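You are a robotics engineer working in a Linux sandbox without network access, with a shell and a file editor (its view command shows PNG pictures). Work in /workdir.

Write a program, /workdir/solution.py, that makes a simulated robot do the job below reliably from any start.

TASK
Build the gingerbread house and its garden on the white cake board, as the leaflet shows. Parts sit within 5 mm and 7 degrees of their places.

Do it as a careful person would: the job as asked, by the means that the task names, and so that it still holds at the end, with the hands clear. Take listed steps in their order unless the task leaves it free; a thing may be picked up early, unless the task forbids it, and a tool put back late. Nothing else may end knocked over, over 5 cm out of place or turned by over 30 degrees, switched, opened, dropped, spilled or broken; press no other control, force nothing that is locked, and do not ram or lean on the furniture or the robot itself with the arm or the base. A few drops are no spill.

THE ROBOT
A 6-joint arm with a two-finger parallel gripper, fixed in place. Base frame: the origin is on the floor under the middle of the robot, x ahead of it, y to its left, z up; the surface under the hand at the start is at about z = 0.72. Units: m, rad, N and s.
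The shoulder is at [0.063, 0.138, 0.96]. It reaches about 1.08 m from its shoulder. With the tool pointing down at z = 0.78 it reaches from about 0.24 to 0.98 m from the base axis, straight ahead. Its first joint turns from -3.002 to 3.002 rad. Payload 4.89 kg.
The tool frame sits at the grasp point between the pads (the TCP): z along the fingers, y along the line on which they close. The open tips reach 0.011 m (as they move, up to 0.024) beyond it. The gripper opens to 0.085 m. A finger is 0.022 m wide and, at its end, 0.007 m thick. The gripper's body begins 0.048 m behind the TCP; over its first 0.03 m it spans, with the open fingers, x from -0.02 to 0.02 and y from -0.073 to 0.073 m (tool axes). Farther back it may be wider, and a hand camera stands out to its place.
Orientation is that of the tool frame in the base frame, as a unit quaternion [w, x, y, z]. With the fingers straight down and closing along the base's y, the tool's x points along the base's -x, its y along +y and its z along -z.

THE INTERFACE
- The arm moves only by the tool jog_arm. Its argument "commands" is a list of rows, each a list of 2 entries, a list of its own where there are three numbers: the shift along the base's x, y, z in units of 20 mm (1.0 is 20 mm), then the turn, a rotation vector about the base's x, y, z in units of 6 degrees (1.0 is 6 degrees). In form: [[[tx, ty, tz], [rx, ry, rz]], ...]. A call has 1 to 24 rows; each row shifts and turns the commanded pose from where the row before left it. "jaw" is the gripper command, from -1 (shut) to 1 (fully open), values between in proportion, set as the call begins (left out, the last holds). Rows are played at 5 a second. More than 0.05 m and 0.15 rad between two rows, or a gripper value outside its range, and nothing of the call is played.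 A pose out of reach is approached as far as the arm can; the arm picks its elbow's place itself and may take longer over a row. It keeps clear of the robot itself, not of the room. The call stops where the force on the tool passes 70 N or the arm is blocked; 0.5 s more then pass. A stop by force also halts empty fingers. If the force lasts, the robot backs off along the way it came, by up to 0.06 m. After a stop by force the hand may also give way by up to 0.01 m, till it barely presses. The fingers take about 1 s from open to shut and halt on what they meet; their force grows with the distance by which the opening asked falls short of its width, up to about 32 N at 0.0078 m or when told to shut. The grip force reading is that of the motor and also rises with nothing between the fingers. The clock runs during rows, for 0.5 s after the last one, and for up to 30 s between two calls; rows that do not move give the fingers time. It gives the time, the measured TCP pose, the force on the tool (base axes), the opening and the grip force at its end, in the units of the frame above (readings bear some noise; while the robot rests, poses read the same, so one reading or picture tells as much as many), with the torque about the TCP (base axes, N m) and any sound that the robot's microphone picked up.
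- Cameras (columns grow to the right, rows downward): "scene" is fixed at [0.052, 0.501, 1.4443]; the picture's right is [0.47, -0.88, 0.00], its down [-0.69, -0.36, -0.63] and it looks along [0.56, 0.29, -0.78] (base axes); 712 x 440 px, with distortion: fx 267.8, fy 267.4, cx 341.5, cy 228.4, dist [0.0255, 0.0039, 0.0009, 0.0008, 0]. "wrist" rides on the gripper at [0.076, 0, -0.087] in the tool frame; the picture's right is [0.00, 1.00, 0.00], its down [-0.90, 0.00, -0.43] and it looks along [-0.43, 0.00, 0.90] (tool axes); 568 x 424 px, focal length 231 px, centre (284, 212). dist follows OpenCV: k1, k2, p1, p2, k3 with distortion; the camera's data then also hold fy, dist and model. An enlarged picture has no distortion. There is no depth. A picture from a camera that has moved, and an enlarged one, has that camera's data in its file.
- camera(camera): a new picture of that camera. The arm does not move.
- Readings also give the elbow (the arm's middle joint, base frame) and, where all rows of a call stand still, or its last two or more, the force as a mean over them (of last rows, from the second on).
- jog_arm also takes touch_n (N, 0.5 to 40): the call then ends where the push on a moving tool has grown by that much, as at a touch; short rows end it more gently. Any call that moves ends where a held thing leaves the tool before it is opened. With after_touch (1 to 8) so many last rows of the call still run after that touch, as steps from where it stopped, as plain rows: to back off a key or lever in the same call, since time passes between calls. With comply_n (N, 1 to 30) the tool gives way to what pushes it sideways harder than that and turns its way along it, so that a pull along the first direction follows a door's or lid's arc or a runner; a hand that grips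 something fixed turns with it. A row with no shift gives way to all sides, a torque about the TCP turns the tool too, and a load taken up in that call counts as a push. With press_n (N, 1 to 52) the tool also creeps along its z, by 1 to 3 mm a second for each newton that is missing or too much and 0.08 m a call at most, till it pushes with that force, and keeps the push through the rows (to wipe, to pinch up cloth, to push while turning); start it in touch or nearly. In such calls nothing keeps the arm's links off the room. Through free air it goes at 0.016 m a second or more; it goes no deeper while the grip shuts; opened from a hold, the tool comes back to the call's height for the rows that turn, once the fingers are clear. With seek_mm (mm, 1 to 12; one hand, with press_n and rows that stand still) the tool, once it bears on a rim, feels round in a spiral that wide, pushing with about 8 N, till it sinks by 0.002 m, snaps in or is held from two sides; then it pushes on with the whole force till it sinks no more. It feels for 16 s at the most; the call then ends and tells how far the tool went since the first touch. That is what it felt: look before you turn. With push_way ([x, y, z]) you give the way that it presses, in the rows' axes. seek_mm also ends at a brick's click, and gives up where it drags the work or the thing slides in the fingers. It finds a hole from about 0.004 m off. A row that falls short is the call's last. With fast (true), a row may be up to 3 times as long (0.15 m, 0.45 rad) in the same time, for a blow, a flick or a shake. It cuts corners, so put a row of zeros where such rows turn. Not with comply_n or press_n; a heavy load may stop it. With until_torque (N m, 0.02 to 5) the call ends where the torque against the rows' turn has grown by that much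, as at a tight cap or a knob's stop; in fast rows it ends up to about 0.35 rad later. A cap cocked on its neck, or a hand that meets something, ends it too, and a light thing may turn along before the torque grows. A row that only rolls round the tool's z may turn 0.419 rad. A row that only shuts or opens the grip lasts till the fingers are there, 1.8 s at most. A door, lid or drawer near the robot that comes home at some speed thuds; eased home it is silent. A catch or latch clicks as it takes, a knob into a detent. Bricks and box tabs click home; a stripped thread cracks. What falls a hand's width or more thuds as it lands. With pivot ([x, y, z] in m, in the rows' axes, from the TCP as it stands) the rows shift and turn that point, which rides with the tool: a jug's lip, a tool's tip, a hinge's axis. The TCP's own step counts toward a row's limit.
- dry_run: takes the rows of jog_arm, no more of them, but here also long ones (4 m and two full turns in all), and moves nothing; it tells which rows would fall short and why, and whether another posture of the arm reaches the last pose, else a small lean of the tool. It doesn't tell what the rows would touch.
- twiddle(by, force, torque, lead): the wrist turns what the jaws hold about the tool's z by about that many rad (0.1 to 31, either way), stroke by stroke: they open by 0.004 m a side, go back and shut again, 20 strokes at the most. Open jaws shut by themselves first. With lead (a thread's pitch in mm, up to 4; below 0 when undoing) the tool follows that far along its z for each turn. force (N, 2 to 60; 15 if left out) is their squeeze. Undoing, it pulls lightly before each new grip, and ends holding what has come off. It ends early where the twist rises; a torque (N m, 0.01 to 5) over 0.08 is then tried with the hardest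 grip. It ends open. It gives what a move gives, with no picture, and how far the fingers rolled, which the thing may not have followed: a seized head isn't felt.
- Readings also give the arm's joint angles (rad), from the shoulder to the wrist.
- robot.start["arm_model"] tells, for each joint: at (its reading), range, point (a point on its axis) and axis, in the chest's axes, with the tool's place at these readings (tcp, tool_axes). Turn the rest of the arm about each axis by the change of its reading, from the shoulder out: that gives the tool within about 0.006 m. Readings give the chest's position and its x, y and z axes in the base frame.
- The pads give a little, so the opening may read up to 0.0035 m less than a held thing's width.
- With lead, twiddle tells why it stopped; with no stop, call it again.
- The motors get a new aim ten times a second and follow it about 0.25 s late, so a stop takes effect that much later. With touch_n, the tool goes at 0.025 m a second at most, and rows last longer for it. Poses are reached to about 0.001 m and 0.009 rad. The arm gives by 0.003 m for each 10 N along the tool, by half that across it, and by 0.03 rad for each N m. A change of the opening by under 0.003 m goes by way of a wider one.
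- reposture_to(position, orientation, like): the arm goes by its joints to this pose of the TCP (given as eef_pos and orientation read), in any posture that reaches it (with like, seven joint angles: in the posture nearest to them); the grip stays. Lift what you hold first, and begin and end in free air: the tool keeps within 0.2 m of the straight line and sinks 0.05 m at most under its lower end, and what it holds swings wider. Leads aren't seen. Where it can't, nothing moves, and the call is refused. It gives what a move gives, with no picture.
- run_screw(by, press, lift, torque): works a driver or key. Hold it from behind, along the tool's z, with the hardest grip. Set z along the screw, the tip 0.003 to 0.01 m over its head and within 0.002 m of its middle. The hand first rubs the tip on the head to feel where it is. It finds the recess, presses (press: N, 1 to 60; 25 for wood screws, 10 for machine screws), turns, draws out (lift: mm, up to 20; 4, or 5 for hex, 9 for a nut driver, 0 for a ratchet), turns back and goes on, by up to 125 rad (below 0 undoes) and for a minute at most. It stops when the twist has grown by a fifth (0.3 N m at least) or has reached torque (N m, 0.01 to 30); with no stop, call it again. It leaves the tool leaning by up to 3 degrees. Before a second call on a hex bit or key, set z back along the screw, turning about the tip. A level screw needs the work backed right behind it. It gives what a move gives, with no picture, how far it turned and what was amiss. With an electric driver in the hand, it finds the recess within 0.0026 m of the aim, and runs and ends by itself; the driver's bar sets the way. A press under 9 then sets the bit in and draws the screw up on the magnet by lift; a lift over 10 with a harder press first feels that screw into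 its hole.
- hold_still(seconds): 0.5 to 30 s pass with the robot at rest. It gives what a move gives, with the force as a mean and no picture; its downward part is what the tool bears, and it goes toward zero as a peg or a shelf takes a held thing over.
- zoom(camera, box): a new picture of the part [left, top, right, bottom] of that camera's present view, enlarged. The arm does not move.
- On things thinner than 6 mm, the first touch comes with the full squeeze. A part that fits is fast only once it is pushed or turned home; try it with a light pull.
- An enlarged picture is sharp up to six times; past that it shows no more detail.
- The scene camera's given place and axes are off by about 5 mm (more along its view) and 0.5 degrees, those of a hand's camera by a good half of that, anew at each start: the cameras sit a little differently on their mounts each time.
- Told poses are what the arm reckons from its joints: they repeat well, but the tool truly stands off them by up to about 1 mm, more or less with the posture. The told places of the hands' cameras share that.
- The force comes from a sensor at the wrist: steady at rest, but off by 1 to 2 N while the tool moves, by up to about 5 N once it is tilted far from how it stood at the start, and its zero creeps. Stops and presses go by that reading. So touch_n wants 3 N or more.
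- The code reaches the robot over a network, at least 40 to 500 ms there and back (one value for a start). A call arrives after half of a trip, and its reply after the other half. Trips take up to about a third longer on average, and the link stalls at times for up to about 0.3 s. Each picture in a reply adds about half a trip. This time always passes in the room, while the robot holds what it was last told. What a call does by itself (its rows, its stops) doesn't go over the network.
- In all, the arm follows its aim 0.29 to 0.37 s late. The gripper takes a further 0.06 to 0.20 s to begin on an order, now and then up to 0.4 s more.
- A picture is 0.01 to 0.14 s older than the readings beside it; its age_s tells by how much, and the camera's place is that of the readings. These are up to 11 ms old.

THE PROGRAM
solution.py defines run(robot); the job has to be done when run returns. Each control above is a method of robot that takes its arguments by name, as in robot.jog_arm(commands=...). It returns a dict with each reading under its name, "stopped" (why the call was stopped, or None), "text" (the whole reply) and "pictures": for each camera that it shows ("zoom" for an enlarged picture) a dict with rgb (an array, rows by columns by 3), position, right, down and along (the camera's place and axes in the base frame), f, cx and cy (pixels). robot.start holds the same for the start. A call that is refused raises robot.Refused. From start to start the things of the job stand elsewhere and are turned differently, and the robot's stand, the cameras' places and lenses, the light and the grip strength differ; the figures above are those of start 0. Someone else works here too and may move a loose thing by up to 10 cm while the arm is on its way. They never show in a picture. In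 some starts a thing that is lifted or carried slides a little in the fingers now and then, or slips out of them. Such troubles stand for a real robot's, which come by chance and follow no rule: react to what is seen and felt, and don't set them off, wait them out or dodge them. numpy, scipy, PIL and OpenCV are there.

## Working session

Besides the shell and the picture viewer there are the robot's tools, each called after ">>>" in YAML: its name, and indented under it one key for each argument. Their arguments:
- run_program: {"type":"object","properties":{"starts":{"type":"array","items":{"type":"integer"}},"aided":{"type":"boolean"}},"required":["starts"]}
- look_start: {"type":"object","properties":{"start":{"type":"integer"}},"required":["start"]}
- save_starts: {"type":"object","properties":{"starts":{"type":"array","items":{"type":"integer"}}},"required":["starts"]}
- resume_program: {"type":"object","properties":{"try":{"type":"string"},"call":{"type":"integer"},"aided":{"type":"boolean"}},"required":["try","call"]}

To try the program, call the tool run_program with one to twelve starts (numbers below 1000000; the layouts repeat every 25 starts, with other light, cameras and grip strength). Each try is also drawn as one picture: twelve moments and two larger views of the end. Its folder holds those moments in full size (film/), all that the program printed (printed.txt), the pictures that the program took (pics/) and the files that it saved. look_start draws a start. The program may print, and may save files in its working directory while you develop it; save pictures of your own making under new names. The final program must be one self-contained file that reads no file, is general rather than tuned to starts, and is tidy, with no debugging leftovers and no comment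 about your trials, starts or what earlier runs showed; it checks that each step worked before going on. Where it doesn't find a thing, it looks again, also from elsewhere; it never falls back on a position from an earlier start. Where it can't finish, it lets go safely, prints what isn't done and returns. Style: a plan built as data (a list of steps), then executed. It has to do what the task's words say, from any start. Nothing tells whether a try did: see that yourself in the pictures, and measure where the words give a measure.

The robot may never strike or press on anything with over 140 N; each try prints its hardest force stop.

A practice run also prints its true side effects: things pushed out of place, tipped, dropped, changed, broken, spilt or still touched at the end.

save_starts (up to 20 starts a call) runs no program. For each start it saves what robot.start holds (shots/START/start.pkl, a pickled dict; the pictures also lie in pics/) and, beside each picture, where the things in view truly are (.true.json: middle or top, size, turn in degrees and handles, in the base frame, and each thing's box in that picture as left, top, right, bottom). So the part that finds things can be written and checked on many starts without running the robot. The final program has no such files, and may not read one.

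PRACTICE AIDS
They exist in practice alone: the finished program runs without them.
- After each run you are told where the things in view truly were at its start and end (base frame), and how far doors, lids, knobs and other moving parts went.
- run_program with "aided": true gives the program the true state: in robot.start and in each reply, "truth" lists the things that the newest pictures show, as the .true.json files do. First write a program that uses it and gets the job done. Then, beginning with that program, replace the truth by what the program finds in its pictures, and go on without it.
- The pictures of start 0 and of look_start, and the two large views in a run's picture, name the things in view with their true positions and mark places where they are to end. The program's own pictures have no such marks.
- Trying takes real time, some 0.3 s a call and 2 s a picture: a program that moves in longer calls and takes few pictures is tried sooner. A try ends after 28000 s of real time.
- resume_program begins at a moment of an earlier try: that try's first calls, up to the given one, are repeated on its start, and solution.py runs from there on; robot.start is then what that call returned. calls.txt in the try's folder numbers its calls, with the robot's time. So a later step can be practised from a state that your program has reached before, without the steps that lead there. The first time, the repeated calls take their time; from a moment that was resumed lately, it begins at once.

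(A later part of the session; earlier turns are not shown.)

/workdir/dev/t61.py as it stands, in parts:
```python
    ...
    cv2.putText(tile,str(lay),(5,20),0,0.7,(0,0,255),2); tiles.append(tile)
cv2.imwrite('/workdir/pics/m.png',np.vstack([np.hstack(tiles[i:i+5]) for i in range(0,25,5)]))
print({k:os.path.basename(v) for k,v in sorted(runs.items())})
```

```bash
cd /workdir; cat src/f_find.py src/g_look.py
```

```text
# ---------------------------------------------------------------- searching pictures for things

class Field:
    """How strongly pictures show a colour at the points over a level patch of the table."""

    def __init__(self, views, colour, patch, half, step, hidden=None, ground=None):
        self.step, self.layers, self.slices = step, {}, {}
        self.unknown = {"pale": 0.5, "white": 0.5, "dark": 0.1}.get(colour, 0.2)
        self.size = tuple(int(2 * length / step) + 1 for length in half)
        self.corner = patch @ shift(-half[0], -half[1], 0)
        self.images = {}
        for view in views:
            scale = view.scale(view.on_plane(view.size / 2, patch[2, 3]))
            weight = 1 - (hidden[view] if hidden else view.hand).astype(np.float32)
            image = np.dstack([view.shows(colour, scale) * weight, weight]) * np.float32(scale * MM)
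            self.images[view] = cv2.GaussianBlur(image, (0, 0), max(0.4 * step * scale, 0.3))
        cells = np.stack(np.meshgrid(*map(np.arange, self.size), [0]), -1)[:, :, 0]
        self.places = carry(self.corner, cells * step)
        self.floors = np.round(ground(self.places) / step).astype(int) if ground else np.zeros(cells.shape[:2], int)

    def slice(self, height):
        if height not in self.slices:
            total = np.zeros(self.size[::-1] + (2,), np.float32)
            for view, image in self.images.items():
                local = inverse(view.pose) @ self.corner
                lens = np.array([[view.f, 0, view.centre[0] - 0.5], [0, view.f, view.centre[1] - 0.5], [0, 0, 1]])
                plane = np.c_[local[:3, :2] * self.step, local[:3, 3] + local[:3, 2] * height * self.step]
                total += cv2.warpPerspective(image, lens @ plane, self.size,
                                             flags=cv2.INTER_LINEAR | cv2.WARP_INVERSE_MAP)
            self.slices[height] = (total[..., 0] + 0.05 * self.unknown) / (total[..., 1] + 0.05)
        return self.slices[height]

    def layer(self, height):
        """The values so many steps above the ground."""
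        if height not in self.layers:
            self.layers[height] = sum(self.slice(height + floor) * (self.floors == floor)
                                      for floor in np.unique(self.floors)).astype(np.float32)
        return self.layers[height]

    def scan(self, inside, outside, yaws, count=1, allowed=True, apart=0.012):
        """The best level poses for a pattern of points that should show the colour and points that should not."""
        points = np.vstack([inside, outside])
        weights = np.r_[np.full(len(inside), 1 / len(inside)), np.full(len(outside), -1 / len(outside))]
        pad = int(np.linalg.norm(points[:, :2], axis=1).max() / self.step) + 2
        heights = np.round(points[:, 2] / self.step).astype(int)
        layers = {k: np.pad(self.layer(k), pad, constant_values=self.unknown) for k in set(heights)}
        wide, deep = self.size
        best, best_yaw = np.full((deep, wide), -1, np.float32), np.zeros((deep, wide), np.float32)
        for yaw in yaws:
            cells = np.round(carry(turn(0, 0, yaw), points)[:, :2] / self.step).astype(int) + pad
            total = np.zeros((deep, wide), np.float32)
            for (i, j), k, weight in zip(cells, heights, weights):
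                cv2.scaleAdd(layers[k][j:j + deep, i:i + wide], weight, total, total)
            best_yaw[total > best] = yaw
            best = np.maximum(best, total)
        best = np.where(allowed, best, -1).astype(np.float32)
        rows, columns = np.nonzero(best == cv2.dilate(best, np.ones((2 * int(apart / self.step) + 1,) * 2, np.uint8)))
        peaks = [(rows[k], columns[k]) for k in np.argsort(-best[rows, columns])[:count]]
        spots = [self.corner @ shift(*self.step * np.array([i, j, self.floors[j, i]])) for j, i in peaks]
        return [(best[peak], spot @ turn(0, 0, best_yaw[peak])) for peak, spot in zip(peaks, spots)]


def along(outline, gap, z=0.0):
    """Points all round an outline (mm), in metres."""
    sides = zip(outline, np.roll(outline, -1, 0))
    points = np.vstack([np.linspace(a, b, int(np.linalg.norm(b - a) / gap) + 1, endpoint=False) for a, b in sides])
    return np.c_[points, np.full(len(points), z)] * MM


def patch_at(point, z):
    return shift(point[0], point[1], z)


def find_board(views, near, span, yaws, hidden=None):
    """The cake board by the pattern of its slots, within span of a point of its top; or None."""
    field = Field(views, "dark", patch_at(near, near[2]), (span + 0.17, span + 0.17), 3 * MM, hidden)
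    slots = np.vstack([along(inset(slot, 3.3), 12) for slot in SLOTS])
    plain = np.vstack([along(inset(slot, -6), 16) for slot in SLOTS] + [along(inset(BOARD_EDGE, 8), 30)])
    plain = plain[cKDTree(slots).query(plain)[0] > 8 * MM]
    allowed = np.linalg.norm(field.places - near, axis=2) < span
    fits = [fit_board(pose, views, slack_of(5, (1, 1, 3)), (3, 3, 1.5, 0.7), hidden)
            for score, pose in field.scan(scattered(slots, 50), scattered(plain, 70), yaws, 3, allowed) if score > 0.15]
    return max((found for found in fits if found.good(0.55, 40)), key=lambda found: found.count, default=None)


def white_of(board, views):
    spots = carry(board, along(inset(BOARD_EDGE, 9), 10))
    tints = [tint_of(view.read(cv2.blur(view.rgb, (5, 5)), view.project(spots)[None])[0][
                         view.at(view.hand, view.project(spots)) == 0]) for view in views]
    return np.median(np.vstack(tints), axis=0)


def calibrate(lens, sightings):
    """Sets the camera's seat so that all sightings (view -> the board's pose) agree; returns the board's pose."""
    marks = [m for view, pose in sightings.items() for m in board_marks(view, pose, 2.5, view.hand)]
    first, units = next(iter(sightings.values())), slack_of(3, 0.3)

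    def misfits(steps):
        lens.seat = nudged(np.eye(4), steps[:6] * units)
        board = nudged(first, steps[6:] * units)
        return np.concatenate([0.15 * m.weights * m.errors(board) for m in marks] + [0.3 * steps[:6], steps[9:11]])

    steps = least_squares(misfits, np.zeros(12)).x
    steps = least_squares(misfits, steps, loss="soft_l1", f_scale=0.1).x
    misfits(steps)
    return nudged(first, steps[6:] * units)


def find_tray(shape, scene, views, hidden):
    """A parts board by its outline, and its way round by the dark grooves between its rails; or None."""
    patch = patch_at(scene.board[:3, 3], scene.top + TRAY_THICK)
    grooves = down_the_middle(GROOVES[shape], 12) + RAIL_HIGH / 2 * UP
    ridges = np.vstack([grooves + (0, side, 0) for side in (-8 * MM, 8 * MM)]) + RAIL_HIGH / 2 * UP
    rims = [along(inset(TRAY_EDGE, by), 20) for by in (7, -8)]
    roofs = {view: (view.shows("brown", view.scale(patch[:3, 3])) > 0.5) * (shape is MAT) for view in views}
    bare = {view: hidden[view] | cv2.dilate(roofs[view].astype(np.uint8), np.ones((5, 5))) for view in views}
    best, most = None, 0.0
    for colour in ("mat",) if shape is MAT else ("white", "pale"):
        field = Field(views, colour, patch, (0.7, 0.7), 6 * MM, hidden)
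        free = (np.linalg.norm(field.places - patch[:3, 3], axis=2) < 0.5) & (scene.ground(field.places) == 0)
        for _, rough in field.scan(*rims, np.arange(0, np.pi, 3 * DEG), 4, free, 0.05):
            dark = Field(views, "dark", rough, (0.23, 0.23), 2 * MM, bare)
            away = np.linalg.norm(dark.places - rough[:3, 3], axis=2)
            for span, quarter in product((0.012, 0.09), range(4)):
                score, pose = dark.scan(grooves, ridges, (90 * quarter + np.array([-2, 0, 2])) * DEG, 1, away < span)[0]
                found = fit_shape(shape, pose, views, slack_of((10, 10, 0.3), (0.1, 0.1, 3)), (14, 8, 4, 2), hidden)
                if found.good(0.35, 60) and (score + 0.05) * found.share ** 2 > most:
                    best, most = Thing(shape, found.pose), (score + 0.05) * found.share ** 2
    return best


def landmarks(first, second):
    """The points in space at which two views show the same mark."""
    sift, found = cv2.SIFT_create(contrastThreshold=0.02), []
    for view in (first, second):
        grey = np.clip(view.rgb.mean(2) * 110 / np.median(view.rgb[view.hand == 0]), 0, 255).astype(np.uint8)
        found.append(sift.detectAndCompute(grey, 1 - view.hand))
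    pairs = cv2.BFMatcher(crossCheck=True).match(found[0][1], found[1][1])
    pixels = np.array([(found[0][0][pair.queryIdx].pt, found[1][0][pair.trainIdx].pt) for pair in pairs]) + 0.25
    a, b = first.rays(pixels[:, 0]), second.rays(pixels[:, 1])
    between, normal = second.pose[:3, 3] - first.pose[:3, 3], np.cross(a, b)
    depth = (np.cross(between, b) * normal).sum(1) / (normal ** 2).sum(1)
    return (first.pose[:3, 3] + depth[:, None] * a)[(abs(unit(normal) @ between) < 3 * MM) & (depth > 0)]


def find_leaflet(scene, views):
    """The leaflet by its print: the only marks that lie in a leaning plane behind the cake board."""
    patch = patch_at(scene.board[:3, 3], scene.top) @ turn(0, 0, heading(scene.board[:3, 3] - AXIS) - np.pi / 2)
    points = carry(inverse(patch), np.vstack([landmarks(*pair) for pair in combinations(views, 2)]))
    points = points[(abs(points - (0, 0.35, 0.15)) < (0.5, 0.3, 0.13)).all(1)]
    best, on_it = None, points[:0]
    for yaw in np.arange(-45, 45) * DEG:
        plane = turn(0, 0, yaw) @ turn(-LEAFLET_LEAN, 0, 0)
        depths = points @ plane[:3, 1]
        for near in abs(depths[:, None] - depths[::4]).T < 5 * MM:
            if near.sum() > len(on_it):
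                best, on_it = plane, points[near]
    if len(on_it) < 25:
        return None
    local = carry(inverse(best), on_it)
    depth = local[:, 1].mean() + 2 * MM
    across = np.sort(local[:, 0])
    counts = np.searchsorted(across, across + 0.41) - np.arange(len(across))
    middle = (across[counts.argmax()] + across[counts.argmax() + counts.max() - 1]) / 2
    return Thing(LEAFLET, patch @ best @ shift(middle, depth, depth * np.tan(LEAFLET_LEAN)))


def find_wall(scene, views, hidden):
    """Where the table top ends beyond the pink board, as a pose whose x points into the wall."""
    mat = scene.furniture[MAT].pose
    outward = heading(mat[:3, 3] - scene.board[:3, 3])
    yaw = min((heading(mat[:3, 0]) + k * np.pi / 2 for k in range(4)), key=lambda angle: abs(wrapped(angle - outward)))
    patch = patch_at(mat[:3, 3], scene.top) @ turn(0, 0, yaw)
    field = Field(views, "pale", patch @ shift(0.4, 0, 0), (0.3, 0.3), 4 * MM, hidden)
    beyond = np.array([(x, y, 0) for x in (0.005, 0.012, 0.02) for y in np.linspace(-0.16, 0.16, 17)])
    ahead = carry(inverse(patch), field.places)
    allowed = (ahead[..., 0] > 0.15) & (abs(ahead[..., 1]) < 0.005)
    score, pose = field.scan(beyond, beyond * (-1, 1, 1), np.arange(-6, 7) * DEG, 1, allowed)[0]
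    return pose if score > 0.04 else None


@lru_cache(maxsize=None)
def pattern(shape, rest):
    """The colour that a resting shape shows from above, points on that part of it, and points in the air round it."""
    pose = resting(shape, RESTS[shape][rest][0])
    solid = int(shape is CHIMNEY and rest == 0)
    cloud = carry(pose, shape.clouds[solid])
    body = cloud.mean(0) + 0.85 * (cloud - cloud.mean(0))
    planes = ConvexHull(carry(pose, shape.solids[solid].points)).equations
    ticks = [np.arange(low - 0.016, high + 0.017, 3 * MM) for low, high in zip(body.min(0), body.max(0))]
    box = np.stack(np.meshgrid(*ticks), -1).reshape(-1, 3)
    outside = (box @ planes[:, :3].T + planes[:, 3]).max(1)
    abreast = (box[:, 2] > max(cloud[:, 2].min(), 0)) & (box[:, 2] < body[:, 2].max() + (1 if solid else 8) * MM)
    count = 20 if shape.radius < 0.015 or shape is LOLLIPOP else 40
    air = box[abreast & (abs(outside - 6 * MM) < 2 * MM)]
    return shape.solids[solid].colour, scattered(body, count), scattered(air, count)


def with_stick(pose, views, hidden):
    """A lollipop's pose with its ball fitted, and turned to where the pictures show its stick."""
    def marker(view, trial, reach):
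        return outline_marks(view, LOLLIPOP.solids[:1], trial, reach, hidden[view])

    about = frame(origin=carry(pose, LOLLIPOP.body))
    ball = carry(fit(pose, views, marker, slack_of(5, 0.01), np.array([5, 2.5, 1]) * MM, about).pose, LOLLIPOP.body)
    ways = np.array([np.cos(rise) * level(bearing) + np.sin(rise) * UP for rise in np.arange(-32, 21, 4) * DEG
                     for bearing in np.arange(0, 360, 3) * DEG])
    points = ball + ways[:, None] * np.linspace(16, 58, 15)[:, None] * MM
    total, seen = 0, 0
    for view in views:
        width, pixels = view.scale(ball) * MM, view.project(points)
        logs = np.log(cv2.GaussianBlur(view.rgb, (0, 0), max(width, 0.5)) + 5)
        aside = unit(pixels[:, -1:] - pixels[:, :1])[..., ::-1] * [-1, 1] * 5.5 * width
        ridge = np.minimum(*[(view.read(logs, pixels) - view.read(logs, pixels + k * aside))[..., 1:].mean(-1)
                             for k in (-1, 1)])
        off_ball = np.linalg.norm(pixels - view.project(ball), axis=-1) > 14 * width
        shown = (view.at(hidden[view], pixels) == 0) & off_ball
        total, seen = total + (np.clip(ridge, -0.1, 0.3) * shown).sum(1), seen + shown.sum(1)
    return frame(origin=ball) @ swing(UP, -ways[(total / (seen + 10)).argmax()]) @ shift(*-LOLLIPOP.body)


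def floor_under(scene, thing):
    """The height below which a standing part is hidden by the rails or the slot that it stands in."""
    ground = scene.ground(thing.middle)
    if ground > TRAY_THICK:
        return scene.top + ground + (MM if thing.upright else -0.01)
    return scene.top + ground + RAIL_HIGH + 3 * MM if thing.standing else -np.inf


def fill_of(shape, pose, views, hidden, floor):
    """How much of a shape's body shows in its colour at a pose, from 0 to 1."""
    body = carry(pose, shape.body + 0.8 * (shape.flesh - shape.body))
    fills = [np.zeros(0)]
    for view in views:
        pixels = view.project(body[body[:, 2] > floor])
        pixels = pixels[view.at(view.silhouette(shape.solids[1:], pose, hidden[view] & COVERED), pixels) == 0]
        if len(pixels):
            colours = view.read(cv2.blur(view.rgb, (3, 3)), pixels[None])[0]
            fills.append(softly(view.lens.kinship(colours, shape.colour) + 0.05, 0.04))
    fills = np.concatenate(fills)
    return min(fills.sum() / (len(fills) + 2) / (0.7 if shape.flat or shape is ROOF else 0.85), 1)


def refit(scene, thing, views, slack, reaches, hidden=None, guesses=()):
    """The best fit of a thing's outline to pictures, begun at its pose and at the guesses.

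    The slack of an upright thing goes by its own axes.
    """
    shape, floor, favour = thing.shape, floor_under(scene, thing), 0.1 * (thing.standing or thing.state == "placed")
    hidden = hidden or {view: scene.hidden(view, thing) for view in views}
    about = frame(thing.pose[:3, :3] if thing.upright else None, thing.middle)
    starts = [(thing.pose, reaches[-2:])] * bool(len(guesses)) + [(pose, reaches) for pose in (thing.pose, *guesses)]
< truncated lines 255-353 >
...urns, reaches, change=np.eye(4)):
        start = about @ change @ inverse(about) @ thing.pose
        return fit_shape(shape, start, [view], slack_of(shifts, turns), reaches, hidden, about=about)

    if shape.flat and not pinch.edgewise:
        slide = slide_of(thing, view, about, hidden[view], doubt == "bumped")
        slack = ((2, 1, 0.4), (0.15, 0.15, 1)) if doubt == "fresh" else ((0.7, 0.4, 0.3), (0.1, 0.1, 0.4))
        slid, stayed = (fitted(*slack, (2, 1, 0.4), change) for change in (slide, np.eye(4)))
        return stayed if stayed.count > 1.25 * slid.count else slid
    if doubt == "slight":
        found = fitted((0.7, 0.4, 0.3), (play / 2, 1, play / 2), (2, 1, 0.4))
        if found.good(0.7, 8):
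            return found
    if shape is LOLLIPOP:
        aside = unit(np.cross([0, 1, 0], about[:3, :3].T @ thing.pose[:3, 2]))
        fits = [fitted((1, 0.6, 1), play, (4, 2, 1, 0.5), turn(0, pitch * DEG, 0) @ turn(*aside * yaw * DEG))
                for pitch in (0, -9, 9, -18, 18, -30, 30) for yaw in (0, -4, 4, -8, 8, -13, 13)]
        return max(fits, key=lambda found: (2 * found.count - found.sought + 25 * stick_ends(view, found.pose)
                                            + 3 * (found is fits[0])))
    stayed = [fitted((2, 0.6, 2), (play, 4, play), reaches) for reaches in ((2, 1, 0.4), (4, 2, 1, 0.4))]
    sagged = [fitted((0.3, 0.6, 2), (play, 4, play), (3, 1.5, 0.4), shift(*-sag * MM * about[2, :3]))
              for sag in range(3, 18, 2)]
    stayed, sagged = (max(fits, key=lambda found: found.count + 2 * (found is fits[0])) for fits in (stayed, sagged))
    return sagged if sagged.count > stayed.count + 1 + 0.12 * stayed.sought and sagged.share > stayed.share else stayed


def candidates(scene, shape, views, patch, half, step, count):
    """Things of a shape that the pictures may show over a patch, each with its merit."""
    hidden = {view: scene.hidden(view) for view in views}
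    fields = {colour: Field(views, colour, patch, half, step, hidden, scene.ground)
              for colour in {pattern(shape, rest)[0] for rest in range(len(RESTS[shape]))}}
    for rest, (tipped, period) in enumerate(RESTS[shape]):
        colour, inside, outside = pattern(shape, rest)
        field, apart = fields[colour], max(0.012, 0.4 * shape.radius)
        stride = (7.5 if shape.radius > 0.03 else 15) * DEG
        yaws = np.arange(0, period, stride) if period and shape is not LOLLIPOP else [0]
        peaks = field.scan(inside, outside, yaws, count, apart=apart)
        for tray in (tray for tray in GROOVES if tray in scene.furniture and shape.flat and rest == 0):
            local = inverse(patch) @ scene.furniture[tray].pose
            grooves = cKDTree(carry(patch @ local, down_the_middle(GROOVES[tray], 3))[:, :2])
            allowed = grooves.query(field.places[..., :2])[0] < 5 * MM
            peaks += field.scan(inside, outside, [heading(local[:3, 0])], count, allowed, apart)
        for score, place in peaks:
            thing = Thing(shape, place @ resting(shape, tipped))
            near = [view for view in views if view.holds(thing.middle)]
            if score > 0.1 and near:
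                if shape is LOLLIPOP:
                    thing.pose = with_stick(thing.pose, near, hidden)
                slack = slack_of((5, 5, 3), (1, 1, 12) if thing.standing else (3, 3, 12))
                found = refit(scene, thing, near, slack, (5, 4, 2, 1, 0.6), hidden, end_for_end(thing) * bool(rest))
                yield found.merit * (1 if len(near) > 1 else 0.75), Thing(shape, found.pose)


def search(scene, views, patch, half, step, least):
    """Adds to the scene those of its missing parts that the pictures surely show over a patch.

    Returns the points at which they may show others, the likeliest first.
    """
    finds, known = [], None
    for sure in (0.75, least, least):
        if known == scene.parts:
            break
        known = list(scene.parts) if sure == least else None
        finds = sorted((find for shape in KIT if scene.missing(shape)
                        for find in candidates(scene, shape, views, patch, half, step, 2 * scene.missing(shape) + 2)),
                       key=lambda find: -find[0] - 2 * find[1].shape.radius)
        for merit, thing in finds:
            if merit > sure and scene.admits(thing):
                scene.add(thing)
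    return [thing.middle for merit, thing in finds if merit > 0.3 and scene.admits(thing)]


# ---------------------------------------------------------------- looking round

def disc(middle, radius):
    return middle + np.c_[circle(radius, corners=8), np.zeros(8)]


class Surveyor:
    """Moves the hand about and keeps the scene up to date."""

    def __init__(self, robot):
        self.arm, self.scene = Arm(robot), Scene()
        self.fixed_camera, self.sweeps_left = robot.start["pictures"]["scene"], 4

    def travel(self, pose, load=None):
        obstacles, way = Obstacles(self.scene), (self.arm.aim, pose, self.arm.opening, load)
        route = obstacles.route(*way) or obstacles.route(*way, 2 * MM)
        if route is None:
            raise Trouble("no free way")
        if self.arm.follow(route):
            raise Trouble(self.arm.stopped)
        self.arm.trim()

    def look(self, point, radius=None, distance=0.4, bearing=None, dip=60 * DEG, thing=None):
        """A view of a point, enlarged to hold that radius: as nearly from the asked side as room and sight allow."""
        bearing = heading(point - AXIS) if bearing is None else bearing
        obstacles, others, options = Obstacles(self.scene), Obstacles(self.scene, thing), []
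        asides = (0, 20, -20, 45, -45, 75, -75, 110, -110)
        for aside, steeper, farther in product(asides, (0, -12, 12, 24), (1, 1.2, 1.5)):
            pose = looking(point, distance * farther, bearing + aside * DEG, dip + steeper * DEG)
            cost = abs(aside) / 45 + abs(steeper) / 15 + (farther - 1) * 4
            if thing and joints_for(pose) is not None:
                cost += 6 * others.masked(thing, carry(pose, CAMERA[:3, 3]))
                cost += 3 * thing.standing * (1 - abs(level(bearing + aside * DEG) @ thing.pose[:3, 1]))
            options.append((cost, pose))
        for _, pose in sorted(options, key=lambda option: option[0]):
            if (min(obstacles.room(pose, opening, floor=0.05) for opening in (FULL_OPENING, self.arm.opening)) > 0.02
                    and obstacles.route(self.arm.aim, pose, self.arm.opening)):
                self.travel(pose)
                if self.arm.opening < FULL_OPENING - 5 * MM:
                    self.arm.grip(FULL_OPENING)
                if radius is None:
                    return self.arm.picture()
                return self.arm.picture(np.vstack([disc(point, radius), thing.corners if thing else point]))
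        raise Trouble("no place to look from")

    def looks(self, *requests):
        """The views for those of the requests (arguments of look) that can be had."""
        views = []
        for request in requests:
            with suppress(Trouble):
                views.append(self.look(*request))
        return views

    def first_sight_of_board(self):
        """Wide views, beginning where the fixed camera points, until one shows the cake board."""
        eye, along = np.array(self.fixed_camera["position"]), np.array(self.fixed_camera["along"])
        facing = heading(self.arm.pose[:3, 3] - AXIS)
        watched = eye + along * (TABLE_TOP - eye[2]) / along[2]
        facing += np.clip(wrapped(heading(watched - AXIS) - facing), -30 * DEG, 30 * DEG)
        for aside, reach in ((0, 0.6), (20, 0.6), (-20, 0.6), (0, 0.75), (45, 0.6), (-35, 0.6), (75, 0.6)):
            point = AXIS + reach * level(facing + aside * DEG) + (TABLE_TOP + BOARD_THICK) * UP
            views = self.looks((point, None, 0.55, None, 65 * DEG))
            found = views and find_board(views, point, 0.5, np.arange(0, 360, 4) * DEG)
            if found:
                return found.pose
        raise Trouble("the cake board is not in sight")

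    def survey(self):
        """Finds the cake board, calibrates the camera on it, and finds the furniture and the parts."""
        scene, lens = self.scene, self.arm.lens
        scene.move_board(self.first_sight_of_board())
        middle = scene.board[:3, 3]
        ahead = heading(middle - AXIS)
        behind = frame(origin=middle) @ turn(0, 0, ahead - np.pi / 2)
        wide = self.looks(*[(carry(behind, (x, 0.16, 0)), None, 0.61, ahead, 52 * DEG) for x in (-0.2, 0, 0.2)])
        scene.move_board(fit_board(scene.board, wide, slack_of(5, (0.1, 0.1, 3)), (3, 1.5, 1)).pose)
        self.furnish(wide)
        scene.clutter = TRAY_THICK + GABLE.high + 0.01
        close = self.looks(*[(middle, 0.14, 0.28, ahead + aside * DEG, dip * DEG)
                             for aside, dip in ((60, 50), (30, 80), (0, 48), (-30, 80), (-60, 50))])
        sightings = {view: self.sight_board(view, {view: scene.hidden(view)}) for view in close + wide}
        sightings = {view: found.pose for view, found in sightings.items() if found}
        if len(sightings) < 4:
            raise Trouble("the cake board does not show well enough")
        board = calibrate(lens, sightings)
        scene.move_board(frame(origin=board[:3, 3]) @ turn(0, 0, heading(board[:3, 0])))
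        scene.top = board[2, 3] - BOARD_THICK
        self.furnish(wide)
        for x, bearing in ((-0.25, 10), (0.25, -10), (0, 0)):
            if len(scene.furniture) < 4 or scene.wall is None:
                wide += self.looks((carry(behind, (x, 0.05, 0)), 0.33, 0.52, ahead + bearing * DEG, 65 * DEG))
                self.furnish(wide)
        self.find_parts()
        scene.clutter = 0.0

    def follow_board(self, view, hidden, slack, reaches, span):
        """A fit of the cake board near where it was; as the slots' floors can mislead it, from several guesses."""
        board = self.scene.board
        board = patch_at(board[:3, 3], self.scene.top + BOARD_THICK) @ turn(0, 0, heading(board[:3, 0]))
        first = fit_board(board, [view], slack, reaches, hidden, True)
        starts = [board @ shift(x * span, y * span, 0) @ turn(0, 0, yaw * span / 0.12)
                  for x, y, yaw in product((0, -1, 1), repeat=3) if span and first.share < 0.85 and (x or y or yaw)]
        fits = [first] + [fit_board(start, [view], slack, reaches[-3:], hidden, True) for start in starts]
        return max(fits, key=lambda found: 1.12 * found.count + 3 if found is first else found.count)

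    def sight_board(self, view, hidden):
        """The cake board in one view, even if it has been moved; or None."""
        found = self.follow_board(view, hidden, slack_of(4, (0.3, 0.3, 1.5)), (5, 3, 1.5, 0.7), 6 * MM)
        if found.good(0.55, 25):
            return found
        return find_board([view], self.scene.board[:3, 3], 0.13, np.arange(0, 360, 3) * DEG, hidden)

    def furnish(self, views):
        """Finds the leaflet, the two parts boards and the wall in wide views."""
        scene = self.scene
        self.arm.lens.white = white_of(scene.board, views)
        scene.furniture = {BOARD: scene.furniture[BOARD]}
        hidden = {view: view.silhouette(BOARD.solids, scene.board, view.hand.copy()) for view in views}
        for shape in (LEAFLET, MAT, RACK):
            thing = find_leaflet(scene, views) if shape is LEAFLET else find_tray(shape, scene, views, hidden)
            if thing:
                scene.furniture[shape] = thing
                for view in views:
                    view.silhouette(shape.solids, thing.pose, hidden[view])
        scene.wall = find_wall(scene, views, hidden) if MAT in scene.furniture else None

    def find_parts(self):
        scene, table = self.scene, self.scene.table
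        ahead = heading(table[:3, 1])
        stations = [(-0.3, 0.0, 25, 52), (-0.3, 0.0, -12, 50), (0.0, -0.06, 0, 68), (0.25, -0.04, -10, 62),
                    (0.42, -0.04, -35, 62), (0.44, 0.2, -20, 56), (0.2, 0.2, 5, 60)]
        views = self.looks(*[(carry(table, (x, y, 0.02)), 0.2, 0.43, ahead + aside * DEG, dip * DEG)
                             for x, y, aside, dip in stations])
        self.hunt(search(scene, views, table @ shift(0.05, 0.07, 0), (0.6, 0.36), 3 * MM, 0.6), KIT)

    def hunt(self, leads, shapes):
        """Looks closely at the leads, and then all over the table, till no part of those shapes is missing."""
        scene, tried = self.scene, []
        table = carry(scene.table, [(x, y, 0) for y in (-0.12, 0.06, 0.24) for x in np.linspace(0.48, -0.42, 6)])
        queue = [(point, 0.08) for point in leads[:6]] + [(point, 0.14) for point in table if self.sweeps_left > 0]
        while queue and any(scene.missing(shape) for shape in shapes):
            point, radius = queue.pop(0)
            self.sweeps_left -= (radius > 0.1) / len(table)
            if radius < 0.1 and any(np.linalg.norm(point - other) < 0.03 for other in tried):
                continue
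            tried += [point] * (radius < 0.1)
            queue = [(lead, 0.08) for lead in self.search_round(point, radius)[:2] if len(tried) < 14] + queue

    def search_round(self, point, radius):
        """Looks at a spot from two sides for missing parts; returns the doubtful finds."""
        point, ahead = np.r_[point[:2], self.scene.top + 0.02], heading(point - AXIS)
        views = self.looks(*[(point, radius, 0.16 + 1.2 * radius, ahead + aside * DEG, 55 * DEG)
                             for aside in (30, -30)])
        return search(self.scene, views, patch_at(point, self.scene.top), (radius + 0.08,) * 2, 2.5 * MM, 0.52)

    def lose(self, thing):
        """Forgets where a part was and searches for it, first nearby."""
        self.scene.parts.remove(thing)
        self.hunt(self.search_round(thing.middle, 0.11 + thing.shape.radius / 2), [thing.shape])

    def sight(self, thing, slack, least):
        """Looks at a part from one side, if need be from two more; returns the best fit and its view.

        Round or fallen things are fitted to two views at once, as one leaves in doubt how they lie.
        """
        ahead, views, sightings = heading(thing.middle - AXIS), [], []
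        at_once = 2 if thing.state == "loose" and (thing.shape.round or not thing.upright) else 1
        for aside, dip in ((0, 50), (55, 62), (-55, 62)):
            views.append(self.look(thing.middle, thing.shape.radius + 0.035, 0.19 + thing.shape.radius / 2,
                                   ahead + aside * DEG, dip * DEG, thing))
            if len(views) >= at_once:
                found = refit(self.scene, thing, views[-at_once:], slack, (5, 3, 1.5, 0.6), guesses=other_poses(thing))
                sightings.append((found, views[-1]))
                if found.merit > least or found.sought > 20 and found.fill < 0.3:
                    break
        return max(sightings, key=lambda sighting: sighting[0].merit + 0.1 * sighting[0].fill)
```

```bash
cd /workdir; python3 - <<'E'
import cv2, numpy as np
names=['216','219','222','224','226','228','230','233','236','239','241','245']
ims=[]
for n in names:
    im=cv2.imread(f'runs/036_start714/pics/{n}_zoom.png')
    im=cv2.resize(im,(400,int(400*im.shape[0]/im.shape[1])))
    c=np.zeros((320,400,3),np.uint8); c[:min(320,im.shape[0])]=im[:320]
    cv2.putText(c,n,(5,20),0,0.7,(0,255,255),2)
    ims.append(c)
m=np.vstack([np.hstack(ims[i:i+4]) for i in range(0,12,4)])
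cv2.imwrite('pics/m.png',m)
E
```

```text
(no output)
```

View /workdir/pics/m.png

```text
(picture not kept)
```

```bash
cd /workdir; cat src/j_job.py
```

```text
# ---------------------------------------------------------------- the job

OUT_OF_REACH = "no part for it can be found and reached"
TRIES = np.array([(0, 0), (0, 0), (0.5, 0.45), (-0.5, -0.45), (0, 0)]) * MM


class Builder(Handler):
    """Carries out the steps."""

    def __init__(self, robot):
        super().__init__(robot)
        self.done, self.begun, self.stops = {}, set(), Counter()

    def goal_of(self, step):
        return (self.done[step.over].pose if step.over else self.scene.board) @ step.place

    def build(self, step):
        """Gets a part into the step's place; returns None, or why it could not."""
        if not all(name in self.done for name in step.needs):
            return "what goes under it is not there"
        troubles = []
        while len(troubles) < 12 and troubles.count(OUT_OF_REACH) < 3:
            try:
                if self.attempt(step):
                    return None
                troubles.append("its part did not come to sit right")
            except (Trouble, self.arm.robot.Refused) as trouble:
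                troubles.append(str(trouble))
                with suppress(Trouble, self.arm.robot.Refused):
                    self.recover()
        return troubles[-1]

    def attempt(self, step):
        """Takes a part to the step's place, or to a stop on the way there; returns whether the step is done."""
        if step in self.begun and self.scene.missing(step.shape) and self.found_in_place(step):
            return True
        thing, transfer = self.choose(step)
        final = error_of(step.shape, transfer.goal, self.goal_of(step))[0] < MM
        self.take(thing, transfer)
        if final:
            self.begun.add(step)
            return self.check(step, self.insert(step, transfer.goal))
        self.stops[step] += 1
        self.park(transfer.goal)
        return False

    def found_in_place(self, step):
        """Whether a part that was lost from sight sits in the step's place after all."""
        self.begun.remove(step)
        self.scene.parts.append(Thing(step.shape, self.goal_of(step)))
        return self.check(step, self.scene.parts[-1])

    def choose(self, step):
        """A loose part for the step, freshly seen, and the way to take it."""
        scene, goal = self.scene, self.goal_of(step)
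        if not scene.loose(step.shape) and scene.missing(step.shape):
            self.hunt([], [step.shape])
        for thing in sorted(scene.loose(step.shape), key=lambda part: (
                np.linalg.norm(part.middle - goal[:3, 3]) > 0.1, np.linalg.norm(part.middle - AXIS))):
            found, _ = self.sight(thing, slack_of((4, 4, 1), (0.7, 0.7, 5) if thing.standing else 5), 0.6)
            if found.merit < 0.5:
                self.lose(thing)
                raise Trouble("its part was not where it had been")
            thing.pose = squared(step.shape, found.pose)
            planner = Planner(scene, thing)
            direct = self.stops[step] >= 2 and planner.best_transfer(thing.pose, goal)
            transfer = direct or planner.next_transfer(thing.pose, goal)
            if transfer:
                return thing, transfer
        raise Trouble(OUT_OF_REACH)

    def squared_to(self, goal):
        """The goal as spun to suit the load, if the hand has room there."""
        goal = nearest_spin(self.load.shape, goal, self.held.pose)
        if Obstacles(self.scene).room(self.tool_for(goal), self.load.pinch.open) < -2 * MM:
            raise Trouble("its part sat askew in the fingers")
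        return goal

    def park(self, goal):
        """Sets the load down on the pink board."""
        load = self.load
        lift = Obstacles(self.scene).lift_to_clear(load.shape, goal)
        self.travel(self.tool_for(moved(goal, (lift + HOVER) * UP)), load.room)
        self.sight_load(goal, 0.05, "fresh")
        if not self.feel_in(self.squared_to(goal), lift + 3 * MM, 0.0):
            raise Trouble("its part could not be set down on the way")
        thing = self.release()
        thing.pose = settled(thing.shape, thing.pose)

    def insert(self, step, planned):
        """Brings the load into the step's place and lets go of it; returns the thing."""
        arm, load, long = self.arm, self.load, step.shape in (GABLE, WALL, FENCE)
        lift = Obstacles(self.scene).lift_to_clear(load.shape, planned)
        aside = self.vantage(moved(planned, (lift + 4 * MM) * UP)) if load.shape.flat else np.zeros(3)
        self.travel(self.tool_for(moved(planned, aside + (lift + HOVER) * UP)), load.room)
        goal = self.sight_goal(step, 0.09, "fresh")
        for count, nudge in enumerate(TRIES if long else TRIES[:1 if load.shape.flat else 2]):
            self.lower(moved(goal, aside + (lift + (4 if step.socket else 12) * MM) * UP), 4 * MM, 4)
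            if step.socket or count:
                goal = self.sight_goal(step, 0.05, "bumped" if count else "slight")
            if (self.tuck_in(moved(goal, nudge @ self.ways), lift) if long
                    else self.feel_in(goal, lift + 4 * MM * (not step.socket), step.socket)):
                return self.release()
            arm.go(moved(arm.aim, (lift + 8 * MM - self.height_over(goal)) * UP), 4 * MM)
        raise Trouble("its part would not go into its place")

    def sight_goal(self, step, radius, doubt):
        """Looks at the load and at its place in one picture, so that the camera's errors cancel; returns the goal."""
        view = self.sight_load(self.goal_of(step), radius, doubt)
        if not self.track_board(view, doubt != "slight"):
            view = self.arm.picture()
            found = self.sight_board(view, self.hidden(view))
            if found is None:
                raise Trouble("the cake board was not where it had been")
            far = np.linalg.norm(step_between(self.scene.board, found.pose) / slack_of(8, 3)) > 1
            self.scene.move_board(found.pose)
            if far:
                raise Trouble("the cake board had been moved")
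            view = self.sight_load(self.goal_of(step), radius, "slight")
            self.track_board(view, True)
        if step.over:
            foot = self.done[step.over]
            slack = slack_of((0.8, 0.8, 0.3), (0.2, 0.2, 1))
            found = refit(self.scene, foot, [view], slack, (2, 1, 0.4), self.hidden(view, foot))
            foot.pose = found.pose if found.good(0.5, 12) else foot.pose
        return self.squared_to(self.goal_of(step))

    def track_board(self, view, loosely):
        """Mends the cake board's pose from a view; returns False if it plainly is not where it was."""
        search = ((slack_of((2, 2, 0.6), (0.1, 0.1, 0.7)), (3, 1.5, 0.6), 3.5 * MM) if loosely
                  else (slack_of((0.8, 0.8, 0.5), (0.1, 0.1, 0.3)), (1.5, 0.6), 0))
        found = self.follow_board(view, self.hidden(view), *search)
        if found.good(0.6, 8):
            self.scene.move_board(found.pose)
        return found.sought < 30 or found.share > 0.6

    def check(self, step, thing):
        """Looks whether a part sits in the step's place, and notes it."""
        thing.pose, thing.state = nearest_spin(step.shape, self.goal_of(step), thing.pose), "placed"
        slack = slack_of((1, 0.8, 1), (0.7, 1.5, 0.7)) if thing.standing else slack_of(2, 3)
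        found, view = self.sight(thing, slack, 0.6)
        self.track_board(view, True)
        if sits_right(step.shape, found.pose, self.goal_of(step)) if found.merit > 0.42 else found.fill > 0.85:
            self.done[step.name] = thing
            return True
        thing.state = "loose"
        self.done.pop(step.name, None)
        if found.merit > 0.42:
            thing.pose = found.pose
        else:
            self.lose(thing)
        return False

    def look_over(self):
        """Looks round the work, from the top down; a part that no longer shows in its place is checked anew."""
        middle = self.scene.board[:3, 3] + 0.03 * UP
        ahead = heading(middle - AXIS)
        views = self.looks(*[(middle, 0.18, 0.36, ahead + aside * DEG, 55 * DEG) for aside in (40, -40)])
        for step in reversed(PLAN):
            covered = any(step.name in other.needs for other in PLAN if other.name in self.done)
            if step.name in self.done and not covered:
                found = refit(self.scene, self.done[step.name], views, slack_of(1.5, 1.5), (3, 1.5))
                if found.sought > 15 and found.fill < 0.6:
                    with suppress(Trouble):
                        self.check(step, self.done[step.name])


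def run(robot):
    builder, faults = Builder(robot), {}
    try:
        builder.survey()
    except Trouble as trouble:
        print(f"Nothing is built: {trouble}.")
        return
    for _ in range(2):
        if len(builder.done) < len(PLAN):
            faults = {step: builder.build(step) for step in PLAN if step.name not in builder.done}
            builder.look_over()
    for step in PLAN:
        if step.name not in builder.done:
            print(f"Not done: {step.name} ({faults.get(step) or 'its part has not stayed in place'}).")
    if len(builder.done) == len(PLAN):
        print("The house and its garden are built.")
```

```bash
cd /workdir; cat src/h_grasp.py
```

```text
# ---------------------------------------------------------------- choosing grasps

@dataclass(eq=False)
class Pinch:
    """Where the pads may bear on a part (mm)."""
    spots: list             # points midway between the pads that they should cover
    ways: list              # the directions along which they may close
    width: float
    shut: float             # the opening asked for: a sure grip, but a light one, as biscuits snap
    open: float             # the opening to come and go with
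    floor: float = -99      # the fingertips stay above this height of the part
    play: float = 0.7       # degrees by which the part may sit askew between the pads
    cost: float = 0
    edgewise: bool = False  # on a biscuit's edges: only to stand up one that lies

    def __post_init__(self):
        self.spots, self.floor = np.array(self.spots, float) * MM, self.floor * MM
        self.width, self.shut, self.open = self.width * MM, self.shut * MM, self.open * MM
        self.axes = [frame(np.column_stack([np.cross(way, down), way, down])) @ turn(0, angle, 0)
                     for way in self.ways for down in [unit(np.cross(way, np.cross(way, UP)))]
                     for angle in np.arange(-180, 180, 10) * DEG]


ACROSS_X, ACROSS_Y = ([level(angle), -level(angle)] for angle in (0, np.pi / 2))
CORNERWISE = [level(angle * DEG) for angle in (40, 140, 220, 320)]
ALL_ROUND = [level(angle) for angle in np.arange(0, 360, 15) * DEG]


def by_the_faces(shape, depth):
    low = shape.high / MM - depth
    return Pinch([(x, 0, low + z) for x in (-6, 0, 6) for z in (3, 8, 13)], ACROSS_Y, 6, 4.55, 12)


def by_the_edges(width, height):
    spots = [(0, y, height) for y in (0.5, 2)]
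    return Pinch(spots, ACROSS_X, width, width - 1.6, min(width + 11, 85), play=2, edgewise=True)


PINCHES = {
    GABLE: [by_the_faces(GABLE, 40)],
    WALL: [by_the_faces(WALL, 22), by_the_edges(78, 38)],
    FENCE: [by_the_faces(FENCE, 20), by_the_edges(60, 26)],
    FOOT: [by_the_faces(FOOT, 30), by_the_edges(39.4, 38.5), by_the_edges(49.4, 20.5)],
    TIP: [by_the_faces(TIP, 18), by_the_edges(39.4, 24.5), by_the_edges(29.4, 41.5)],
    ROOF: [Pinch([(0, 0, z) for z in range(10, 17)], ALL_ROUND, 17.6, 15, 30, floor=7.5, play=2)],
    CHIMNEY: [Pinch([(x, 0, z) for x in (-5, 0, 5) for z in (22, 27, 32)], ACROSS_Y, 22.4, 20.2, 34),
              Pinch([(0, y, z) for y in (-3, 0, 3) for z in (22, 27, 32)], ACROSS_X, 33.9, 31.7, 46, cost=0.3),
              Pinch([(0, 0, z) for z in (22, 27, 32)], CORNERWISE, 40.2, 37.7, 52, play=6, cost=4)],
    LOLLIPOP: [Pinch(np.vstack([np.eye(3), -np.eye(3)]) * 2.5 + BALL_AT * UP, ALL_ROUND, 21.8, 19, 28.5, play=4)],
    **{shape: [Pinch([(0, 0, z) for z in range(7, 13)], ALL_ROUND, 17.6, 15, 28, play=2)]
       for shape in GUMDROPS.values()},
}


@dataclass
class Transfer:
    """A way to take a part from where it is to a goal."""
    pinch: Pinch
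    hold: np.ndarray        # the tool's pose in the part's frame
    goal: np.ndarray        # the part's pose at the end
    cost: float


HOVER = 0.022       # the gap under a load as it sets out and as it arrives
AWKWARD = 3.3       # the cost of a transfer above which a stop on the way is considered
PAD_PLACES = np.array([(aside, 0, depth) for aside in np.arange(-9, 10, 1.5) for depth in np.arange(0, 17, 0.75)]) * MM


def pads_on(pinch, axes, poses, obstacles):
    """The hold with those axes that covers the spots best, the fingertips staying free at all of the part's poses."""
    reach, middle = tip_reach(pinch.width), pinch.spots.mean(0)
    spots = (pinch.spots - middle) @ axes[:3, :3] - PAD_PLACES[:, None]
    cover = np.clip(np.minimum(11 * MM - abs(spots[..., 0]), -spots[..., 2]) / (2.5 * MM), 0, 1).mean(1)
    costs = 4 * (1 - cover) + 12 * abs(PAD_PLACES[:, 0]) + 8 * PAD_PLACES[:, 2]
    tips = np.array([(x * 11 * MM, side * y, 0) for x in (-1, 0, 1) for side in (-1, 1)
                     for y in (pinch.width / 2, pinch.open / 2 + 7 * MM)])
    tips = middle + (PAD_PLACES[:, None] + tips) @ axes[:3, :3].T
    gaps = [obstacles.gaps(carry(pose, tips).reshape(-1, 3), 0.01).reshape(len(tips), -1) for pose in poses]
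    gaps = np.hstack(gaps).min(1)
    costs = costs + 150 * np.maximum(3 * MM - gaps, 0) + 2 * (gaps < 1.3 * MM)
    costs[(gaps < 0.5 * MM) | (tips[..., 2].min(1) < pinch.floor) | (cover < 0.5)] = np.inf
    best = costs.argmin()
    return frame(axes[:3, :3], middle + axes[:3, :3] @ (PAD_PLACES[best] - reach * UP)), costs[best]


def stand_off(shape, transfer):
    """How far the tool draws back along its z to have the fingertips well clear of the part."""
    corners = carry(inverse(transfer.hold), shape.cloud)
    between = corners[(abs(corners[:, 0]) < 0.02) & (abs(corners[:, 1]) < transfer.pinch.open / 2 + 0.015)]
    return tip_reach(transfer.pinch.width) - between[:, 2].min() + 0.012


def with_sag(points):
    """A load's points in the tool's frame, and those to which they may come as it slides in the fingers."""
    return np.vstack([points, points + 8 * MM * UP])


def stances(shape):
    """The ways in which a part may be left at a stop. A gumdrop may be left leaning, which is easier to reach."""
    return RESTS[shape][:1] + [(turn(0, 22 * DEG, 0), 2 * np.pi)] * (shape in GUMDROPS.values()) + RESTS[shape][1:]


def settled(shape, pose):
    """The pose that a part comes to when it is let go at a stop: a gumdrop that leans rocks upright."""
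    if shape in GUMDROPS.values() and pose[2, 2] > 0.8:
        return patch_at(pose[:3, 3], carry(pose, shape.corners)[:, 2].min())
    return squared(shape, pose)


def strain(tool):
    """A cost for leaning the tool and for coming near the arm's limits; inf out of reach."""
    lean = angle_between(tool[:3, 2], -UP)
    joints = joints_for(tool) if lean < 72 * DEG else None
    if joints is None:
        return np.inf
    margin = np.minimum(joints - JOINT_RANGE[:, 0], JOINT_RANGE[:, 1] - joints)
    leaning = (lean / (45 * DEG)) ** 2 + 8 * max(lean - 48 * DEG, 0)
    return leaning + 3 * np.maximum(0.35 - margin, 0).sum() + 0.04 * abs(joints[5])


def remembered(method):
    """For a planner's questions about a pinch and a pose of the tool, which come up again and again."""
    def answer(self, pinch, tool, *more):
        key = (method, pinch, *np.round(tool[:3].ravel(), 4))
        if key not in self.answers:
            self.answers[key] = method(self, pinch, tool, *more)
        return self.answers[key]
    return answer


class Planner:
    """Finds ways to take one part from pose to pose among the other things."""

    def __init__(self, scene, thing):
        self.scene, self.shape, self.obstacles, self.answers = scene, thing.shape, Obstacles(scene, thing), {}
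        self.surface = cKDTree(thing.shape.cloud)

    @remembered
    def toll(self, pinch, tool):
        cost = strain(tool)
        return cost if cost == np.inf else cost + 200 * max(-self.obstacles.room(tool, pinch.open), 0)

    @remembered
    def possible(self, pinch, tool, axes, pose, lift):
        """Whether the pinch can be made so on the part at that pose, the other end of the way left aside."""
        hold, cost = pads_on(pinch, axes, (pose,), self.obstacles)
        return cost < np.inf and self.room(Transfer(pinch, hold, pose, 0), pose, lift) > 0

    def room(self, transfer, pose, lift):
        """The least gap round the hand as it comes to the part at a pose, and as it lifts it."""
        pinch, hold, balls = transfer.pinch, transfer.hold, hand_balls(transfer.pinch.open)
        way, tool = [hold] + line(hold, hold @ shift(0, 0, -stand_off(self.shape, transfer)), 0.012), pose @ hold
        return min([(self.surface.query(carry(hold, balls[:, :3]))[0] - balls[:, 3]).min()]
                   + [self.obstacles.room(pose @ step, pinch.open) for step in way]
                   + [self.obstacles.room(step, pinch.width) for step in line(tool, moved(tool, lift * UP), 0.015)])

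    def passable(self, transfer, start, lifts):
        """Whether there are routes for the hand to come and to leave, and to carry the part."""
        pinch, tools = transfer.pinch, [pose @ transfer.hold for pose in (start, transfer.goal)]
        back = shift(0, 0, -stand_off(self.shape, transfer))
        load = with_sag(carry(inverse(transfer.hold), self.shape.sketch))
        return (self.obstacles.route(*(moved(tool, lift * UP) for tool, lift in zip(tools, lifts)), pinch.width, load)
                and self.obstacles.route(*(tool @ back for tool in tools), pinch.open))

    def ranked_grasps(self, start, goal, final):
        """The grasps (cost, pinch, axes, rough hold, goal as spun) that may serve at both ends, by a rough cost."""
        ends, options = [goal @ spin for spin in spins(self.shape)], []
        for pinch in (pinch for pinch in PINCHES[self.shape] if not (pinch.edgewise and (final or start[2, 2] > 0.9))):
            for axes in pinch.axes:
                rough = frame(axes[:3, :3], pinch.spots.mean(0) - tip_reach(pinch.width) * axes[:3, 2])
                tool, blind = start @ rough, max(goal[2, :3] @ axes[:3, 0], 0)
                if self.shape is LOLLIPOP and goal[2, 2] > 0.9 and blind > 0.1:      # the ball would hide the stick
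                    continue
                if abs(tool[2, 1]) < (0.72 if self.shape.flat else 0.45) and self.toll(pinch, tool) < np.inf:
                    cost = self.toll(pinch, tool) + 6 * tool[2, 1] ** 2 + pinch.cost + 0.3 * blind
                    options += [(cost + self.toll(pinch, end @ rough), pinch, axes, rough, end) for end in ends]
        return sorted((option for option in options if option[0] < 12), key=lambda option: option[0])

    def best_transfer(self, start, goal, final=True):
        """The cheapest way in one grasp from start to a goal, which is the part's place or a stop; or None."""
        obstacles, best, patience = self.obstacles, None, 40 if final else 16
        lifts = [obstacles.lift_to_clear(self.shape, pose) + HOVER for pose in (start, goal)]
        for cost, pinch, axes, rough, end in self.ranked_grasps(start, goal, final):
            if patience <= 0 or best and cost >= best.cost:
                break
            ends = list(zip((start, end), lifts))
            if not all(self.possible(pinch, pose @ rough, axes, pose, lift) for pose, lift in ends):
                continue
            patience -= 2 if best else 1
            hold, fit_cost = pads_on(pinch, axes, (start, end), obstacles)
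            transfer = Transfer(pinch, hold, end, cost + fit_cost)
            rooms = [self.room(transfer, pose, lift) for pose, lift in ends] if fit_cost < np.inf else [0]
            if min(rooms) > 0.2 * MM:
                back = hold @ shift(0, 0, -stand_off(self.shape, transfer))
                for room, pose in zip(rooms, (start, end)):
                    transfer.cost += 100 * max(3 * MM - room, 0) + 1.5 * (room < 0.8 * MM)
                    transfer.cost += 30 * max(0.016 - obstacles.room(pose @ back, pinch.open), 0)
                transfer.cost += 3 * obstacles.masked(Thing(self.shape, end), carry(end @ hold, CAMERA[:3, 3]))
                if (best is None or transfer.cost < best.cost) and self.passable(transfer, start, lifts):
                    best = transfer
        return best

    def parking_places(self, tipped, period):
        """Poses in which the part could rest so on the pink board, with room all round; the handiest first."""
        if MAT not in self.scene.furniture:
            return []
        mat, places = self.scene.furniture[MAT].pose, []
        for yaw in np.arange(0, period, 45 * DEG) if period else [0]:
            lying = turn(0, 0, yaw) @ resting(self.shape, tipped)
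            points, options = carry(lying, self.shape.sketch[:50]), []
            for x, y in product(np.arange(-0.09, 0.091, 0.02), np.arange(-0.1, 0.061, 0.02)):
                gaps = self.obstacles.tree.query(carry(mat, points + (x, y, 0)), distance_upper_bound=0.06)[0]
                gap = min(gaps.min(), 0.06)
                if gap > 0.012 and (abs(points[:, :2] + (x, y)) < (0.125, 0.135)).all():
                    options.append((gap - 0.05 * np.hypot(x + 0.02, y + 0.03), mat @ shift(x, y, 0) @ lying))
            places += sorted(options, key=lambda option: -option[0])[:1]
        return [pose for _, pose in sorted(places, key=lambda place: -place[0])]

    def next_transfer(self, start, goal, stops=2):
        """The first transfer on a way to the goal with at most so many stops on the pink board; or None.

        Its cost is that of the worst transfer on the way; a stop is made only where going direct is awkward.
        """
        best, ways = self.best_transfer(start, goal), stances(self.shape)[:1 if start[2, 2] > 0.9 else None]
        for further in range(stops):
            for place in (place for stance in ways for place in self.parking_places(*stance)):
                if best and (best.cost < AWKWARD or further or self.shape.flat):
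                    return best
                first = self.best_transfer(start, place, final=False)
                onward = first and self.next_transfer(settled(self.shape, first.goal), goal, further)
                if onward:
                    first.cost = max(first.cost - first.pinch.cost, onward.cost) + 0.6
                    best = first if best is None or first.cost < best.cost else best
        return best
```

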